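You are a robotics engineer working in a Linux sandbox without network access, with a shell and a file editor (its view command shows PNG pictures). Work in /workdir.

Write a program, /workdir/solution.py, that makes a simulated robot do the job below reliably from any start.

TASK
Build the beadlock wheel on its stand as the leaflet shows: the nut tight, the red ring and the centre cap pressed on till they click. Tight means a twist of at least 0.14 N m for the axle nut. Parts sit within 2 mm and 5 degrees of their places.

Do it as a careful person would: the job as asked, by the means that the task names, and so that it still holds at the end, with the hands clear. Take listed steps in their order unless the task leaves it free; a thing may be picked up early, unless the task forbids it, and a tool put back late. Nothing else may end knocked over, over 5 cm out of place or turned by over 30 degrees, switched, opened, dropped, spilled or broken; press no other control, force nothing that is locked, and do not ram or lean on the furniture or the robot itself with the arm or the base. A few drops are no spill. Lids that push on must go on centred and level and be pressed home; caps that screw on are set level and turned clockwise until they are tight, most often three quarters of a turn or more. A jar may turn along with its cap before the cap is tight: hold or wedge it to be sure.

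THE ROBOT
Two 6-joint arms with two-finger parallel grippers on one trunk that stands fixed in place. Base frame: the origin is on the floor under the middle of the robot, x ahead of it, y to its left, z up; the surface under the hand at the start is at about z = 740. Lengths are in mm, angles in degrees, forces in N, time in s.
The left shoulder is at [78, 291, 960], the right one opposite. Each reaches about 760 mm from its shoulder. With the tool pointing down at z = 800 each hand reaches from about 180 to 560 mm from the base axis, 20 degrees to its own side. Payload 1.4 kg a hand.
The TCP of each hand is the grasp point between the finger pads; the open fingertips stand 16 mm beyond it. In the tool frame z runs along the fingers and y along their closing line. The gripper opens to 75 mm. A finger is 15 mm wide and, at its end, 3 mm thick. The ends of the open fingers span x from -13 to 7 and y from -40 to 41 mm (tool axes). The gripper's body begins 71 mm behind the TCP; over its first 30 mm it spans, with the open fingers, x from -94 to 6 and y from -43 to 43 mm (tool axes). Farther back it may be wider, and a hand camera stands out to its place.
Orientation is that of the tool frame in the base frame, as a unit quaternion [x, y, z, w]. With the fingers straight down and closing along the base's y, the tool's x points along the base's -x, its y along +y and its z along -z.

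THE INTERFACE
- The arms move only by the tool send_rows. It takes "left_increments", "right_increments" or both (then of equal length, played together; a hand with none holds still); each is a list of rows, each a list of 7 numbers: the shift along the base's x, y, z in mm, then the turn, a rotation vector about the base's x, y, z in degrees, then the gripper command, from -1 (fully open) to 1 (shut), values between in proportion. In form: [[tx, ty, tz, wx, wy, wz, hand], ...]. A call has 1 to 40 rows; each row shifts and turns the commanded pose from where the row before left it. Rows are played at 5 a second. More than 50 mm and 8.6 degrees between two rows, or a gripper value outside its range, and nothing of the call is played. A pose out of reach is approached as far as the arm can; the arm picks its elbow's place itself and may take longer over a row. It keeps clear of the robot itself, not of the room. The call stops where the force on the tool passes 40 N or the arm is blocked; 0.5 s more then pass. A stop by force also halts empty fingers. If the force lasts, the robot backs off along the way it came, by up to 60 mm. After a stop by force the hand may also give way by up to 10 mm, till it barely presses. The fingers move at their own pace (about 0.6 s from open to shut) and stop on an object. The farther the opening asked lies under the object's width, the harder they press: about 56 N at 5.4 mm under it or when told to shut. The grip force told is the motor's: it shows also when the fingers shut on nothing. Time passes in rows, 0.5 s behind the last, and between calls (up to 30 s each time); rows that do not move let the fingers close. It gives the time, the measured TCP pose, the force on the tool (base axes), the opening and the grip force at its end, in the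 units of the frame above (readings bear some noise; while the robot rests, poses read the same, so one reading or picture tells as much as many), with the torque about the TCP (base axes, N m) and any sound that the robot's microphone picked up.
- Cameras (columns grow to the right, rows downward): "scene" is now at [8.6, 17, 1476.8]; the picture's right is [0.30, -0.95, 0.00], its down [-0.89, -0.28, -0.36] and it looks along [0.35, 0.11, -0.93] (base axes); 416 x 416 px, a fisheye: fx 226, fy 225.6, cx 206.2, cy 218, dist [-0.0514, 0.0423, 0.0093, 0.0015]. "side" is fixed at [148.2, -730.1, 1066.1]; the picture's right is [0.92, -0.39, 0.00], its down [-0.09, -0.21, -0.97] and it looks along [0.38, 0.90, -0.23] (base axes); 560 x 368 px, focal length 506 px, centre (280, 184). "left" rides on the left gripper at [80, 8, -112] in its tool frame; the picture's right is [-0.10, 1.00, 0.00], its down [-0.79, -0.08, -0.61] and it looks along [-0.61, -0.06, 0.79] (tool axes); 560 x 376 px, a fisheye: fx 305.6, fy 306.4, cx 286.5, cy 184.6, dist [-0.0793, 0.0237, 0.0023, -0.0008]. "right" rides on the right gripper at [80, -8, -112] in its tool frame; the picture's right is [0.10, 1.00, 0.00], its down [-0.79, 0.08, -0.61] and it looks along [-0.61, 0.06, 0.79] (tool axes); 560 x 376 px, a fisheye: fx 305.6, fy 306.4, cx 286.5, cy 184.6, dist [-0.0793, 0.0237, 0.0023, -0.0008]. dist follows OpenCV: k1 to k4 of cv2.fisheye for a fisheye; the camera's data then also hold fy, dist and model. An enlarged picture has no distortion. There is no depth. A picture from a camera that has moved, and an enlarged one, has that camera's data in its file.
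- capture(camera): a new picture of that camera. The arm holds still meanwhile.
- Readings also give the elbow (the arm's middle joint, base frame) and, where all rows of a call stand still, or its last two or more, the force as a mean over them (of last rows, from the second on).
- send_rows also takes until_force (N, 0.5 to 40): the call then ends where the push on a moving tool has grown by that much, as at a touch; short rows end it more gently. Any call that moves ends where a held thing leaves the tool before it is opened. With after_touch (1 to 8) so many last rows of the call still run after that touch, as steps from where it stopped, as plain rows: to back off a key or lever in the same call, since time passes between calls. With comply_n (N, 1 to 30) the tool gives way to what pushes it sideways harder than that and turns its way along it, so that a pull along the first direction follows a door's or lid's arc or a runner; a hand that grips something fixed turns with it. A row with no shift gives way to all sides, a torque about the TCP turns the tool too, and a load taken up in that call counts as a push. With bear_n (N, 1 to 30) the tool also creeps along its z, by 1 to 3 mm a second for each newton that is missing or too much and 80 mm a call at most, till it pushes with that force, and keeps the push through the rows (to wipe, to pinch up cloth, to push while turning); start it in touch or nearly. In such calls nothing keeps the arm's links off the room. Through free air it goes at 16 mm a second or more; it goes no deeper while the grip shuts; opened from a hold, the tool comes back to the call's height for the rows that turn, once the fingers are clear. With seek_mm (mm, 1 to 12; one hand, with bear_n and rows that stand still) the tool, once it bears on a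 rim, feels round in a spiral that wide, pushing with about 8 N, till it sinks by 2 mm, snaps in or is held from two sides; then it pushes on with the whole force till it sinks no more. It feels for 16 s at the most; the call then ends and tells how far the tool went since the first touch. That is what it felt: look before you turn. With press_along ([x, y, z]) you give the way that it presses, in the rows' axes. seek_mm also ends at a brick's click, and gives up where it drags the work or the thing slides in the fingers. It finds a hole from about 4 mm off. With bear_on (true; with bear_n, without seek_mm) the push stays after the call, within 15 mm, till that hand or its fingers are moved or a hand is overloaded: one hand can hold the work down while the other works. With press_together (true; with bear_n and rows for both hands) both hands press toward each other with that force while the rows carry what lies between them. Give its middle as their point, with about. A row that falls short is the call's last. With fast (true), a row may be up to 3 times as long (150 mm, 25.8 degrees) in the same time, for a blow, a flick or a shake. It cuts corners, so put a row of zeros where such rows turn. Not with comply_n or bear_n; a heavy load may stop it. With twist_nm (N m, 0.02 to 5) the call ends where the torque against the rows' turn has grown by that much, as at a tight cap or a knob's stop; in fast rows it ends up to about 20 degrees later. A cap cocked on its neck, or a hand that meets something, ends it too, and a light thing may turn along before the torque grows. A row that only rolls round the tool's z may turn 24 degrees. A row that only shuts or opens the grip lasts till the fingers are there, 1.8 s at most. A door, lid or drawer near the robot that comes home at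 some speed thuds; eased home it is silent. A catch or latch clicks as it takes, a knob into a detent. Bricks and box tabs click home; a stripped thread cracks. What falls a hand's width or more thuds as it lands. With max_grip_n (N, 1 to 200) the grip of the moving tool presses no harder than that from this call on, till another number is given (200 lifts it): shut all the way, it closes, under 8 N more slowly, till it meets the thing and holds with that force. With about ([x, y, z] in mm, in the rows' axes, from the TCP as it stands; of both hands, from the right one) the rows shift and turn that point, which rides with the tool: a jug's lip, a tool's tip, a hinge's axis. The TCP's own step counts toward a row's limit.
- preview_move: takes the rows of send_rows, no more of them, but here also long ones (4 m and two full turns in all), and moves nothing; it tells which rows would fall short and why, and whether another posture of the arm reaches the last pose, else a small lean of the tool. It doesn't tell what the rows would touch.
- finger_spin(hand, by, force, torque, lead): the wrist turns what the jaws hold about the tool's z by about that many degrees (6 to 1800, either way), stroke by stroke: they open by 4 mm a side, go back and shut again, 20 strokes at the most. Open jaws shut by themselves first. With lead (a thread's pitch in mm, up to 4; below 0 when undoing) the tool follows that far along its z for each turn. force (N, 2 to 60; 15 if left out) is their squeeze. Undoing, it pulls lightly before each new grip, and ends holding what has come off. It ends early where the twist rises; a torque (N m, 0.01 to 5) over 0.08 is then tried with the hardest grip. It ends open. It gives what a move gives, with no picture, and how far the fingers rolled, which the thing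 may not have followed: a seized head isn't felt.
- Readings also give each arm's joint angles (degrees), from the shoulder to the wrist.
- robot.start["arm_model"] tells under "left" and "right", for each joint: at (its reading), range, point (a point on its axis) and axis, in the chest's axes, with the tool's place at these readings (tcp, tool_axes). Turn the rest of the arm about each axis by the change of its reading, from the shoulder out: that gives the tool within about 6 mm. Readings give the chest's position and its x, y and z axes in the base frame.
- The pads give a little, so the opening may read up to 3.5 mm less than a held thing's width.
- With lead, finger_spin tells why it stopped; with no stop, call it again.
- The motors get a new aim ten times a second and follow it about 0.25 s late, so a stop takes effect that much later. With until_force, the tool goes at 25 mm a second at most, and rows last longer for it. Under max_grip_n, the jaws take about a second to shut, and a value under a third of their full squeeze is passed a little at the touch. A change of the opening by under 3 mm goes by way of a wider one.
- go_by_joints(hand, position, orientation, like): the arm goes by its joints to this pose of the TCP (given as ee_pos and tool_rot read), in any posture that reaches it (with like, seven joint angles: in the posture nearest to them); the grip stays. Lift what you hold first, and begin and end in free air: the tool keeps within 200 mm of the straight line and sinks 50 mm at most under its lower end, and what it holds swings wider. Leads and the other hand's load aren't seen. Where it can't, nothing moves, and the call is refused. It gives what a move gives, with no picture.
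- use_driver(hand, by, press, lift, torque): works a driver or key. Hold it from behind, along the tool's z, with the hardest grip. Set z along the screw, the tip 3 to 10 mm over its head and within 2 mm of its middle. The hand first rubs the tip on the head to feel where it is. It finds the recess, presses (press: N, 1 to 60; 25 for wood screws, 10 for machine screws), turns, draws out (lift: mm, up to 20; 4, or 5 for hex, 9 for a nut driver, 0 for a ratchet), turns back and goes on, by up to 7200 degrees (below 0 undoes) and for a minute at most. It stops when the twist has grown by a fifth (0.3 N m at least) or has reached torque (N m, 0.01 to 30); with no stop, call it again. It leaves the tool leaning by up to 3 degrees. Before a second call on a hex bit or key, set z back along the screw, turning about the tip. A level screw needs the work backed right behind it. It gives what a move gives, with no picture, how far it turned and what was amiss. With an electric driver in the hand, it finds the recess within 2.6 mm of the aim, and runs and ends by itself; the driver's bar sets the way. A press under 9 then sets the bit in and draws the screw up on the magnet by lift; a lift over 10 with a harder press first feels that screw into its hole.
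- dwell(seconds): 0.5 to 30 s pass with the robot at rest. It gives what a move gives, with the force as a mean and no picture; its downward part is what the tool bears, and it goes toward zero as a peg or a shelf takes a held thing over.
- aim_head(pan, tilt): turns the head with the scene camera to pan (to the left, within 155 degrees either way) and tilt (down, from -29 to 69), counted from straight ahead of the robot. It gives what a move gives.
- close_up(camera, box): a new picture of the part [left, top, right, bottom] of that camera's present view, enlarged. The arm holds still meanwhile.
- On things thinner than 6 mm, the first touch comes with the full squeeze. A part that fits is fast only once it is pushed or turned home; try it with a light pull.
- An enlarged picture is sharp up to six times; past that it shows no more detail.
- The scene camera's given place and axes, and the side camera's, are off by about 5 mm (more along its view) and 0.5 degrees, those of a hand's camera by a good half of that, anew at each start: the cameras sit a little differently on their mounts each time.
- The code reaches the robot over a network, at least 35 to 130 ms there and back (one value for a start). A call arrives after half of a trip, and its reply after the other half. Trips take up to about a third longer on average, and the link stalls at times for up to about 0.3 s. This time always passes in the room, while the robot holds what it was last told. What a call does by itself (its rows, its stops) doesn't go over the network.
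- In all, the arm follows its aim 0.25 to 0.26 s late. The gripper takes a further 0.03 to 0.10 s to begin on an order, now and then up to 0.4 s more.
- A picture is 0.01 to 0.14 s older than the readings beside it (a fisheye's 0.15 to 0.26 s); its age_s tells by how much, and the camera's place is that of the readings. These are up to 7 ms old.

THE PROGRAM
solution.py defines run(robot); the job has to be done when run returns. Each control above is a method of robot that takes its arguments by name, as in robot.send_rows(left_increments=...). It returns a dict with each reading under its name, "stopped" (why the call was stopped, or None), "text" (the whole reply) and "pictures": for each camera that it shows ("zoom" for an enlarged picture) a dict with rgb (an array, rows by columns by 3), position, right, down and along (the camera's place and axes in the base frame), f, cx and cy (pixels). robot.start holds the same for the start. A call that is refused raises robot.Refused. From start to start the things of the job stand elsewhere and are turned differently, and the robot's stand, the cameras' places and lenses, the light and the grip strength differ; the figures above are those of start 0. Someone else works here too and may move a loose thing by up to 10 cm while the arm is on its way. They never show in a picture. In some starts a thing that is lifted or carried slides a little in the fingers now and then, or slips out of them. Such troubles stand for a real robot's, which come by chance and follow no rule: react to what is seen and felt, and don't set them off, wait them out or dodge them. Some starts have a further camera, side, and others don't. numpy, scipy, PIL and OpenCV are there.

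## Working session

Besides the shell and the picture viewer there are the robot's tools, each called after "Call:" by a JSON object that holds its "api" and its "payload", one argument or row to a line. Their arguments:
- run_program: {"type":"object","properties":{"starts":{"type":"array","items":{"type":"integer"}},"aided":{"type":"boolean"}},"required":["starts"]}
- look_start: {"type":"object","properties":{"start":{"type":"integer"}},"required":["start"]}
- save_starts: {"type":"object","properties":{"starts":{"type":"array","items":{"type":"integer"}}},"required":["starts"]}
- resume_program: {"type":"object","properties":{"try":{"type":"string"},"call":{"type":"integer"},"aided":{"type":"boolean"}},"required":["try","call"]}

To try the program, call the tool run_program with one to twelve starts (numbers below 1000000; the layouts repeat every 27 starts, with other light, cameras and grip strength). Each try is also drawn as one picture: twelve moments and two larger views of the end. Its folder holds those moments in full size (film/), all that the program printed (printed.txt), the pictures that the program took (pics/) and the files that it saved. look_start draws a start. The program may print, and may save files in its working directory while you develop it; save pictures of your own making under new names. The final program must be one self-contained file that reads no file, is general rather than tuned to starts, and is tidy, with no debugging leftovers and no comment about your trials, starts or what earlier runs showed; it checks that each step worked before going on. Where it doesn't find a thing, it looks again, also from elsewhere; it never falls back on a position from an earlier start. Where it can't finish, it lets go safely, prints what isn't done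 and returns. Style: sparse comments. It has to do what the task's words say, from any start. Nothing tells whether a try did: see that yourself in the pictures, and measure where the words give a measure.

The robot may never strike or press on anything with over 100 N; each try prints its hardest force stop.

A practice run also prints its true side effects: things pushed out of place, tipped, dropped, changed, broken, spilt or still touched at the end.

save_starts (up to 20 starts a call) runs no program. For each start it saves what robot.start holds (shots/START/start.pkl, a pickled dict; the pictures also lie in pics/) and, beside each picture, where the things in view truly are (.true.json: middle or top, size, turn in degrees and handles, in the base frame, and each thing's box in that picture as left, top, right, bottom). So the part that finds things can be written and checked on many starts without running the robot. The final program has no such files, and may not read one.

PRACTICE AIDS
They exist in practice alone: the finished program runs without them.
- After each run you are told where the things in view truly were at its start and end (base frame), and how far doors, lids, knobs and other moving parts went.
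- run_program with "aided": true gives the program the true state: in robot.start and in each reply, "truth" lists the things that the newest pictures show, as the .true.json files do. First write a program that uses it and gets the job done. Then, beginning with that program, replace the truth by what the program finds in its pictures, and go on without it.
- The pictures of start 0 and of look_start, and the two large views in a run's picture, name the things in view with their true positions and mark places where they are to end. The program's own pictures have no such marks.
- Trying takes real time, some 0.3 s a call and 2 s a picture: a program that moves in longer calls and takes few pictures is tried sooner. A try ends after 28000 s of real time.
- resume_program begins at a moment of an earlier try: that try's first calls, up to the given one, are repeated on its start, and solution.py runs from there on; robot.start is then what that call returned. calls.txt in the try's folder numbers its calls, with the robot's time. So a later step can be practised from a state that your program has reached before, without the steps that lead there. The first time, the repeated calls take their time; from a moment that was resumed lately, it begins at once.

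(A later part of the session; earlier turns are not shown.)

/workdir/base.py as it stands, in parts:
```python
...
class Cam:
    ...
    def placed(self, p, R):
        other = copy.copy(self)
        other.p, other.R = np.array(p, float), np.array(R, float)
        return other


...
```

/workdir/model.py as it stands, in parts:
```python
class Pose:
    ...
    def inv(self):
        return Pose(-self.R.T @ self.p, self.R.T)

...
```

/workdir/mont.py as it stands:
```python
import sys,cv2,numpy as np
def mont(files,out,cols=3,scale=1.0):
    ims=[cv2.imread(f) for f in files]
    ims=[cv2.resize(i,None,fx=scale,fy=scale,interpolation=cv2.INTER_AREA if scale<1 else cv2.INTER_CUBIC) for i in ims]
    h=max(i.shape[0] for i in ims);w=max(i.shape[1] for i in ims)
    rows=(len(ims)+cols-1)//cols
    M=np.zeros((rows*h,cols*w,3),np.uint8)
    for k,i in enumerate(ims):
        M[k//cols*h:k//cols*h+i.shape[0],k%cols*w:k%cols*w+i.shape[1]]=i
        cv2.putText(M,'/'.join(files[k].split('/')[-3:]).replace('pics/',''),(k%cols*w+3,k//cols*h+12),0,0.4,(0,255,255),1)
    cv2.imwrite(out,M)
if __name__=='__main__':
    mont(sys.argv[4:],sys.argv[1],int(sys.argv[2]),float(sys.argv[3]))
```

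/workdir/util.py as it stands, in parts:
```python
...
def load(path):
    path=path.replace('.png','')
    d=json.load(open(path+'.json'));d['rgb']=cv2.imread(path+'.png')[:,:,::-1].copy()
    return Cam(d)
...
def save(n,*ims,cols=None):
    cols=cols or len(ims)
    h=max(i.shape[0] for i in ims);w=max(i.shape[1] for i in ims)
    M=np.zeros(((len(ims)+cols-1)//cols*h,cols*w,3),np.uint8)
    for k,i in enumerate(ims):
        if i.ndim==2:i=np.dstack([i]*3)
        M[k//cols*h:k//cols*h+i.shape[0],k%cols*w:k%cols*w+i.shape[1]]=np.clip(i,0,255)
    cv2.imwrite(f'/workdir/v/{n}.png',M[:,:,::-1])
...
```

```bash
cd /workdir && cat e2.py && python -c "
from util import *
import pickle
D=pickle.load(open('D.pkl','rb'))
for i,d in enumerate(D): print(i,d.get('f'),list(d.keys()) if i==0 else '',d['i'],d['l'][:2])
" | cut -c1-220
```

```text
def run(robot):
    import json
    st=robot.start
    L=Arm(robot,'left');Rr=Arm(robot,'right')
    K=Kinematics(st['arm_model']['left'],st['chest position'])
    c0=Cam(st['pictures']['left']); M=Pose(L.p,L.R).inv()@Pose(c0.p,c0.R)
    Rr.move([260,-330,980])
    P={'HUB':[350,168,758],'BACK':[320,329,748],'TYRE':[472,311,762],'FRONT':[467,32,753],'NUT':[365,72,748],'RING':[583,102,743],'CAP':[312,68,745],'AXLE':[465,165,775],'BRASS':[381,-103,753]}
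    log=[]
    for n,p in P.items():
        p=np.array(p,float)
        head=np.degrees(np.arctan2(p[1]-300,p[0]-60))
        for dh,lean in ((-75,0),(-35,15),(0,0),(0,-22),(35,15),(75,0)):
            R=tool_axes(head+dh,lean)
            for dist in np.arange(190,300,10):
                T=Pose(p-R@M.R[:,2]*dist,R@M.R)@M.inv()
                if T.p[2]>(845 if n in('AXLE','RING','TYRE') else 835):break
            q=K.inverse(T.p,R,L.q)
            if q is None or q[2]<35 or q[2]>150 or T.p[1]>400: continue
            L.move([L.cp[0],L.cp[1],max(L.cp[2],860)],hold=0);L.move([T.p[0],T.p[1],max(860,T.p[2])],R,hold=0);L.move(T.p,hold=4)
            cp=Pose(L.p,L.R)@M;c=c0.placed(cp.p,cp.R)
            r=zoom(robot,'left',c,p,{'TYRE':105,'AXLE':125,'HUB':55,'NUT':50,'CAP':50}.get(n,65))
            log.append((n,L.q.tolist(),L.p.tolist(),L.R.tolist(),L.cp.tolist(),L.cR.tolist()))
    json.dump(log,open('log.json','w'))
    L.move([L.cp[0],L.cp[1],900])
    L.move([330,130,900],tool_axes(-70,45))
    for h,g in((20,-1),(20,1),(110,-1),(110,0.4)):
        Rr.grip=g
        Rr.move([400,-90,900],tool_axes(h,0),hold=5);Rr.log()
        L.read(Rr.r)
        cp=Pose(L.p,L.R)@M;c=c0.placed(cp.p,cp.R)
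        zoom(robot,'left',c,Rr.p+[0,0,40],120)
        zoom(robot,'side',Cam(st['pictures']['side']),Rr.p+[0,0,70],80)
        zoom(robot,'right',Cam(st['pictures']['right']),st['right_ee_pos'],130)
0 runs/006_start2/pics/006_zoom.png ['n', 'f', 'p', 'R', 'q', 'rp', 'rR', 'i', 'pose', 'l'] {'n': 4170, 'share': 0.9193121693121693, 'mm': np.float64(0.06285107015396897), 'deg': np.float64(0.01420009890647209)} ['HUB', 
1 runs/006_start2/pics/011_zoom.png  {'n': 4884, 'share': 0.8938506588579795, 'mm': np.float64(0.06030496345204677), 'deg': np.float64(0.009746979801796424)} ['HUB', [7.1, -1.4, 137.1, 34.4, 79.0, -52.3]]
2 runs/006_start2/pics/015_zoom.png  {'n': 4356, 'share': 0.8987002269445018, 'mm': np.float64(0.06458777405134888), 'deg': np.float64(0.015368650074347675)} ['HUB', [22.9, 13.9, 122.0, 43.7, 89.3, -1.7]]
3 runs/006_start2/pics/020_zoom.png  {'n': 4343, 'share': 0.9414697593756775, 'mm': np.float64(0.12506630865881885), 'deg': np.float64(0.03059844448828368)} ['HUB', [23.4, 41.4, 87.6, 72.4, 89.8, -1.1]]
4 runs/006_start2/pics/025_zoom.png  {'n': 4158, 'share': 0.8423824959481362, 'mm': np.float64(0.06671712076474268), 'deg': np.float64(0.010772449621750516)} ['HUB', [39.4, -4.2, 139.7, 34.5, 100.8, 49.0]]
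5 runs/006_start2/pics/030_zoom.png  {'n': 4455, 'share': 0.8647127329192547, 'mm': np.float64(0.06408587020073651), 'deg': np.float64(0.015534376995582896)} ['HUB', [28.6, 15.8, 119.5, 44.1, 90.7, 78.1]]
6 runs/006_start2/pics/034_zoom.png  {'n': 3301, 'share': 0.921295004186436, 'mm': np.float64(0.09872417963241592), 'deg': np.float64(0.018694560617474612)} ['BACK', [0.1, -10.8, 141.6, 40.3, 88.5, 1.3]]
7 runs/006_start2/pics/039_zoom.png  {'n': 3119, 'share': 0.8913975421549014, 'mm': np.float64(0.12746543633036744), 'deg': np.float64(0.02328672092546693)} ['BACK', [11.3, 7.5, 123.2, 54.6, 90.6, 46.8]]
8 runs/006_start2/pics/044_zoom.png  {'n': 2870, 'share': 0.9213483146067416, 'mm': np.float64(0.14263514930215324), 'deg': np.float64(0.02935938074331962)} ['BACK', [7.3, 37.2, 91.8, 77.9, 87.1, 41.7]]
9 runs/006_start2/pics/049_zoom.png  {'n': 2419, 'share': 0.8147524418996295, 'mm': np.float64(0.15426736440322802), 'deg': np.float64(0.028160012748272966)} ['BACK', [15.5, 11.3, 119.5, 52.9, 81.5, 117.2]]
10 runs/006_start2/pics/054_zoom.png  {'n': 4139, 'share': 0.7932157914909927, 'mm': np.float64(0.1387135055779675), 'deg': np.float64(0.029174583481866526)} ['TYRE', [9.2, 43.8, 68.9, 65.5, 98.2, -43.6]]
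11 runs/006_start2/pics/059_zoom.png  {'n': 3078, 'share': 0.8493377483443708, 'mm': np.float64(0.10868841366874236), 'deg': np.float64(0.02391999776508241)} ['TYRE', [2.9, 21.5, 102.8, 47.2, 91.1, -10.4]]
12 runs/006_start2/pics/063_zoom.png  {'n': 3573, 'share': 0.8903563418888611, 'mm': np.float64(0.11850770929985177), 'deg': np.float64(0.026768329924562035)} ['TYRE', [9.4, 42.7, 69.8, 74.6, 93.5, 31.6]]
13 runs/006_start2/pics/068_zoom.png  {'n': 2519, 'share': 0.6467265725288832, 'mm': np.float64(0.1381781741172876), 'deg': np.float64(0.029647724442906163)} ['TYRE', [20.7, 27.5, 93.8, 59.7, 98.7, 78.3]]
14 runs/006_start2/pics/073_zoom.png  {'n': 1979, 'share': 0.5495695640099972, 'mm': np.float64(0.2034633996990834), 'deg': np.float64(0.032241444459886553)} ['TYRE', [12.0, 42.4, 69.9, 71.9, 83.5, 108.0]]
15 runs/006_start2/pics/078_zoom.png  {'n': 4469, 'share': 0.9075954508529651, 'mm': np.float64(0.0677159765757091), 'deg': np.float64(0.017504218471962294)} ['FRONT', [32.6, 53.3, 55.2, 63.5, 90.1, -13.5]]
16 runs/006_start2/pics/083_zoom.png  {'n': 4405, 'share': 0.9135213604313562, 'mm': np.float64(0.08803965749254308), 'deg': np.float64(0.022224738807706285)} ['FRONT', [35.3, 64.3, 32.2, 79.6, 92.3, 0.4]]
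17 runs/006_start2/pics/087_zoom.png  {'n': 4620, 'share': 0.9002338269680437, 'mm': np.float64(0.05957560766297771), 'deg': np.float64(0.011622091602277736)} ['FRONT', [44.6, 42.5, 73.4, 53.3, 105.0, 43.3]]
18 runs/006_start2/pics/092_zoom.png  {'n': 4266, 'share': 0.878500823723229, 'mm': np.float64(0.07185208461707678), 'deg': np.float64(0.017352820095115854)} ['FRONT', [41.9, 63.6, 32.9, 80.7, 100.7, 63.8]]
19 runs/006_start2/pics/097_zoom.png  {'n': 4865, 'share': 0.9574886833300531, 'mm': np.float64(0.06629952581493784), 'deg': np.float64(0.01363384635110919)} ['NUT', [29.2, 31.9, 89.0, 59.9, 79.8, -101.0]]
20 runs/006_start2/pics/102_zoom.png  {'n': 4200, 'share': 0.9650735294117647, 'mm': np.float64(0.06496874185508832), 'deg': np.float64(0.011172683886655217)} ['NUT', [21.3, 6.8, 124.8, 32.2, 70.0, -67.5]]
21 runs/006_start2/pics/106_zoom.png  {'n': 4743, 'share': 0.9591506572295248, 'mm': np.float64(0.07063423372605106), 'deg': np.float64(0.016324378754793704)} ['NUT', [38.4, 17.0, 109.4, 42.2, 88.1, -17.1]]
22 runs/006_start2/pics/111_zoom.png  {'n': 4204, 'share': 0.9624542124542125, 'mm': np.float64(0.17144586717744784), 'deg': np.float64(0.03977022382821219)} ['NUT', [38.4, 49.7, 62.1, 78.9, 88.0, -17.1]]
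23 runs/006_start2/pics/116_zoom.png  {'n': 4883, 'share': 0.9336520076481836, 'mm': np.float64(0.05878481590584185), 'deg': np.float64(0.010740748387264718)} ['NUT', [55.9, 7.7, 123.7, 31.1, 108.7, 32.3]]
24 runs/006_start2/pics/120_zoom.png  {'n': 4435, 'share': 0.9492722602739726, 'mm': np.float64(0.07384936909118468), 'deg': np.float64(0.014885015435868423)} ['NUT', [48.1, 31.1, 88.1, 57.5, 101.0, 66.5]]
25 runs/006_start2/pics/125_zoom.png  {'n': 1056, 'share': 0.276006272869838, 'mm': np.float64(0.19103392296209443), 'deg': np.float64(0.04698002244387092)} ['RING', [12.0, 40.9, 76.1, 44.5, 72.3, -59.4]]
26 runs/006_start2/pics/130_zoom.png  {'n': 2003, 'share': 0.8581833761782348, 'mm': np.float64(0.13416867982663902), 'deg': np.float64(0.028321674869048213)} ['RING', [33.9, 42.3, 73.6, 44.3, 106.8, 26.0]]
27 runs/006_start2/pics/135_zoom.png  {'n': 3947, 'share': 0.9674019607843137, 'mm': np.float64(0.08301214776157954), 'deg': np.float64(0.017866306464962622)} ['CAP', [33.6, 23.9, 100.9, 55.6, 79.8, -102.1]]
28 runs/006_start2/pics/139_zoom.png  {'n': 4682, 'share': 0.9927905004240882, 'mm': np.float64(0.05756052621794496), 'deg': np.float64(0.012747022939675334)} ['CAP', [24.3, 0.3, 132.8, 32.1, 69.5, -70.3]]
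29 runs/006_start2/pics/144_zoom.png  {'n': 4099, 'share': 0.9766499880867286, 'mm': np.float64(0.08341521810362063), 'deg': np.float64(0.019020079304527104)} ['CAP', [44.0, 9.9, 119.4, 39.5, 88.1, -17.3]]
30 runs/006_start2/pics/148_zoom.png  {'n': 3718, 'share': 0.9694915254237289, 'mm': np.float64(0.20054657103075013), 'deg': np.float64(0.044735628399468715)} ['CAP', [44.0, 38.8, 79.6, 71.9, 88.0, -17.4]]
31 runs/006_start2/pics/153_zoom.png  {'n': 3336, 'share': 0.9305439330543933, 'mm': np.float64(0.0768913716383307), 'deg': np.float64(0.013151181354760254)} ['CAP', [64.1, 0.7, 132.4, 30.4, 109.5, 34.5]]
32 runs/006_start2/pics/157_zoom.png  {'n': 3058, 'share': 0.9535391331462426, 'mm': np.float64(0.10250845047784171), 'deg': np.float64(0.020297929384721934)} ['CAP', [54.8, 23.6, 100.4, 52.9, 100.9, 67.4]]
33 runs/006_start2/pics/162_zoom.png  {'n': 5152, 'share': 0.8657368509494202, 'mm': np.float64(0.07626077281017575), 'deg': np.float64(0.015282835893293597)} ['AXLE', [15.3, 39.1, 74.0, 65.4, 79.9, -96.4]]
34 runs/006_start2/pics/166_zoom.png  {'n': 3650, 'share': 0.7969432314410481, 'mm': np.float64(0.07155046472651944), 'deg': np.float64(0.013183885250214094)} ['AXLE', [9.8, 16.7, 111.2, 34.6, 72.0, -60.6]]
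35 runs/006_start2/pics/171_zoom.png  {'n': 4679, 'share': 0.6950386215092097, 'mm': np.float64(0.06983586963352399), 'deg': np.float64(0.01711109618803153)} ['AXLE', [21.7, 28.7, 91.0, 48.8, 88.5, -15.5]]
36 runs/006_start2/pics/175_zoom.png  {'n': 2593, 'share': 0.7318656505786058, 'mm': np.float64(0.08937100204460764), 'deg': np.float64(0.02020229257449232)} ['AXLE', [34.3, 19.0, 108.2, 34.8, 107.8, 28.7]]
37 runs/006_start2/pics/180_zoom.png  {'n': 6254, 'share': 0.8617886178861789, 'mm': np.float64(0.0680152242650119), 'deg': np.float64(0.015129348520005116)} ['AXLE', [27.7, 41.1, 70.6, 64.3, 100.9, 64.4]]
38 runs/006_start2/pics/184_zoom.png  {'n': 1204, 'share': 0.9868852459016394, 'mm': np.float64(0.3838313033257927), 'deg': np.float64(0.08301172707630167)} ['BRASS', [40.1, 34.4, 85.6, 42.1, 71.4, -61.7]]
39 runs/006_start2/pics/189_zoom.png  {'n': 729, 'share': 0.9630118890356671, 'mm': np.float64(1.2403811856007414), 'deg': np.float64(0.3127040268713074)} ['BRASS', [51.8, 49.3, 57.9, 61.0, 87.7, -18.6]]
40 runs/006_start2/pics/193_zoom.png  {'n': 1055, 'share': 0.9896810506566605, 'mm': np.float64(0.4019999116384213), 'deg': np.float64(0.12146375035517555)} ['BRASS', [62.9, 35.1, 86.1, 39.4, 106.1, 24.2]]
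41 runs/006_start2/pics/197_zoom.png  {'n': 441, 'share': 0.9778270509977827, 'mm': np.float64(1.7362075743168592), 'deg': np.float64(0.3444000792270469)} ['BRASS', [59.7, 66.4, 30.8, 77.9, 103.0, 54.0]]
```

```bash
cd /workdir && cat t9.py; ls runs/006_start2/pics | tail -30; python mont.py v/a.png 3 0.8 runs/005_start2/pics/006_left.png runs/005_start2/pics/007_zoom.png runs/005_start2/pics/025_zoom.png runs/005_start2/pics/041_left.png runs/005_start2/pics/042_zoom.png runs/005_start2/pics/090_zoom.png
```

```text
from util import *
import pickle
st=pickle.load(open('shots/2/start.pkl','rb'))
T=Pose(st['left_ee_pos'],Rot.from_quat(st['left_tool_rot']).as_matrix());c0=Cam(st['pictures']['left'])
M=T.inv()@Pose(c0.p,c0.R);print(M.p,M.R)
T=Pose(st['right_ee_pos'],Rot.from_quat(st['right_tool_rot']).as_matrix());c0=Cam(st['pictures']['right'])
Mr=T.inv()@Pose(c0.p,c0.R);print(Mr.p,Mr.R)
Mt=Pose(M.p+[3.3,-.4,-.1],turn([-.33,.3,-.04])@M.R)
def view(c,plane,val,a0,a1,z0,z1,k=7):
    a=np.arange(a0*k,a1*k)/k;z=np.arange(z1*k,z0*k,-1)/k
    P=np.stack(np.broadcast_arrays(a[None],val,z[:,None]) if plane=='y' else np.broadcast_arrays(val,a[None],z[:,None]),-1)
    uv=c.pixels(P).astype(np.float32);im=cv2.remap(c.rgb,uv[...,0],uv[...,1],cv2.INTER_CUBIC)
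    im=(255*(im/255.)**.5).astype(np.uint8)
    for x in range(a0,a1,5):
        for zz in range(z0,z1,5): cv2.circle(im,((x-a0)*k,(z1-zz)*k),1,(0,255,0) if x and zz else (255,0,0),-1)
    for x in range(a0,a1,10):cv2.putText(im,str(x),((x-a0)*k,12),0,.4,(255,255,0))
    for zz in range(z0,z1,10):cv2.putText(im,str(zz),(0,(z1-zz)*k),0,.4,(255,255,0))
    return im
c=load('runs/005_start2/pics/084_zoom').placed(Mt.p,Mt.R)
f=load('runs/005_start2/pics/083_left').placed(Mt.p,Mt.R)
save('a',np.hstack([view(f,'y',37.5,-90,20,-70,25,5),view(c,'y',37.5,-40,20,-40,25)[:475].repeat(1,0) if 0 else np.pad(view(c,'y',37.5,-40,20,-40,25),((0,20),(0,0),(0,0))),view(f,'x',5.5,20,70,-70,25,5),np.pad(view(c,'x',5.5,30,60,-40,25),((0,20),(0,0),(0,0)))]))
189_zoom.json
189_zoom.png
193_zoom.json
193_zoom.png
197_zoom.json
197_zoom.png
202_zoom.json
202_zoom.png
203_zoom.json
203_zoom.png
204_zoom.json
204_zoom.png
206_zoom.json
206_zoom.png
207_zoom.json
207_zoom.png
208_zoom.json
208_zoom.png
211_zoom.json
211_zoom.png
212_zoom.json
212_zoom.png
213_zoom.json
213_zoom.png
215_zoom.json
215_zoom.png
216_zoom.json
216_zoom.png
217_zoom.json
217_zoom.png
```

View /workdir/v/a.png

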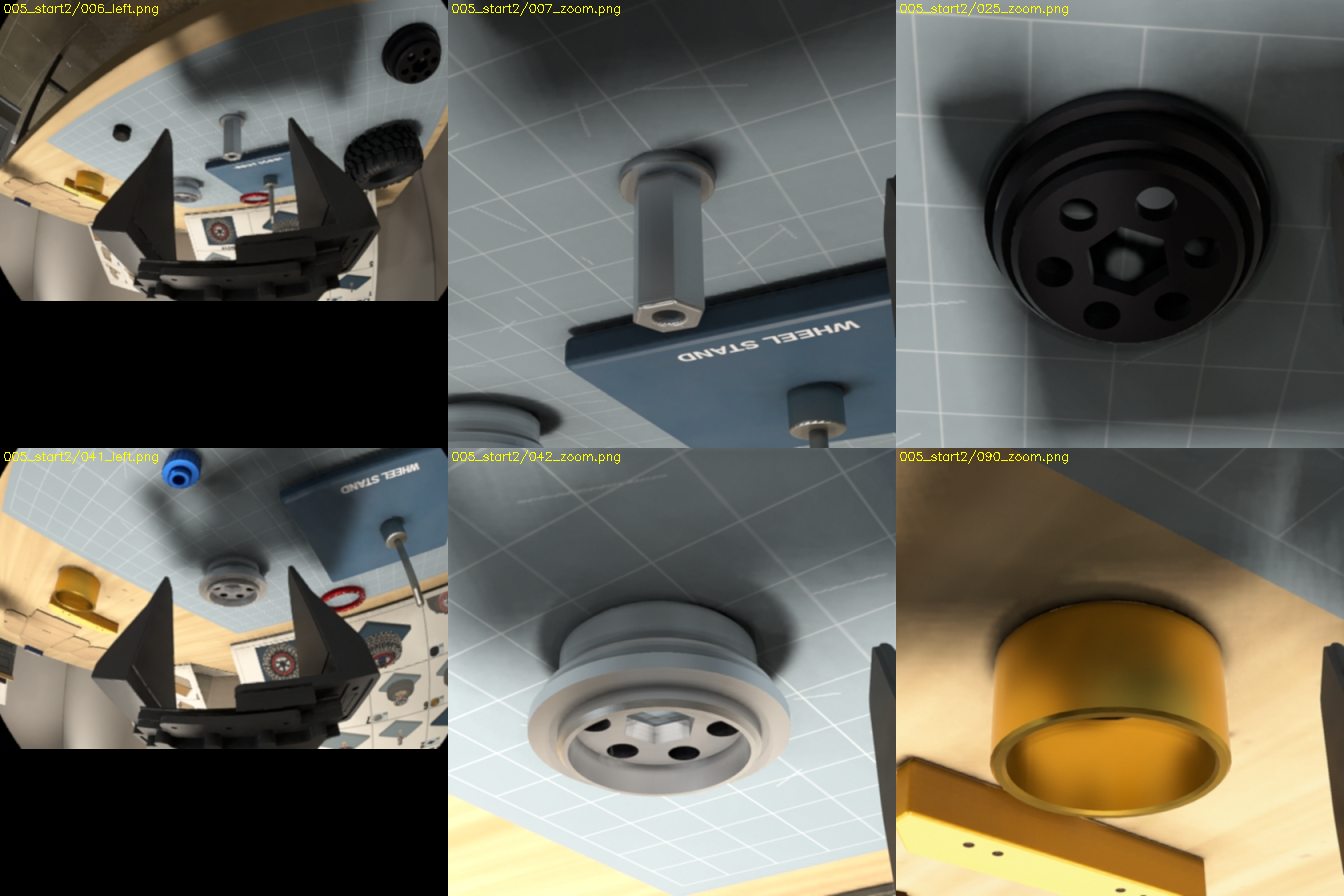

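```bash
cd /workdir && cat > t10.py <<'EOF'
from util import *
import pickle
st=pickle.load(open('shots/2/start.pkl','rb'))
T=Pose(st['right_ee_pos'],Rot.from_quat(st['right_tool_rot']).as_matrix());c0=Cam(st['pictures']['right'])
M=T.inv()@Pose(c0.p,c0.R);print(M.p,M.R)
ims=[]
for f in ('204','208','213','217'):
    c=load(f'runs/006_start2/pics/{f}_zoom').placed(M.p,M.R)
    ims.append((255*(c.rgb/255.)**.5).astype(np.uint8))
save('a',*ims,cols=2)
EOF
python t10.py
```

```text
[  79.55   -7.29 -111.51] [[ 0.1  -0.79 -0.61]
 [ 1.    0.08  0.06]
 [-0.   -0.61  0.79]]
```

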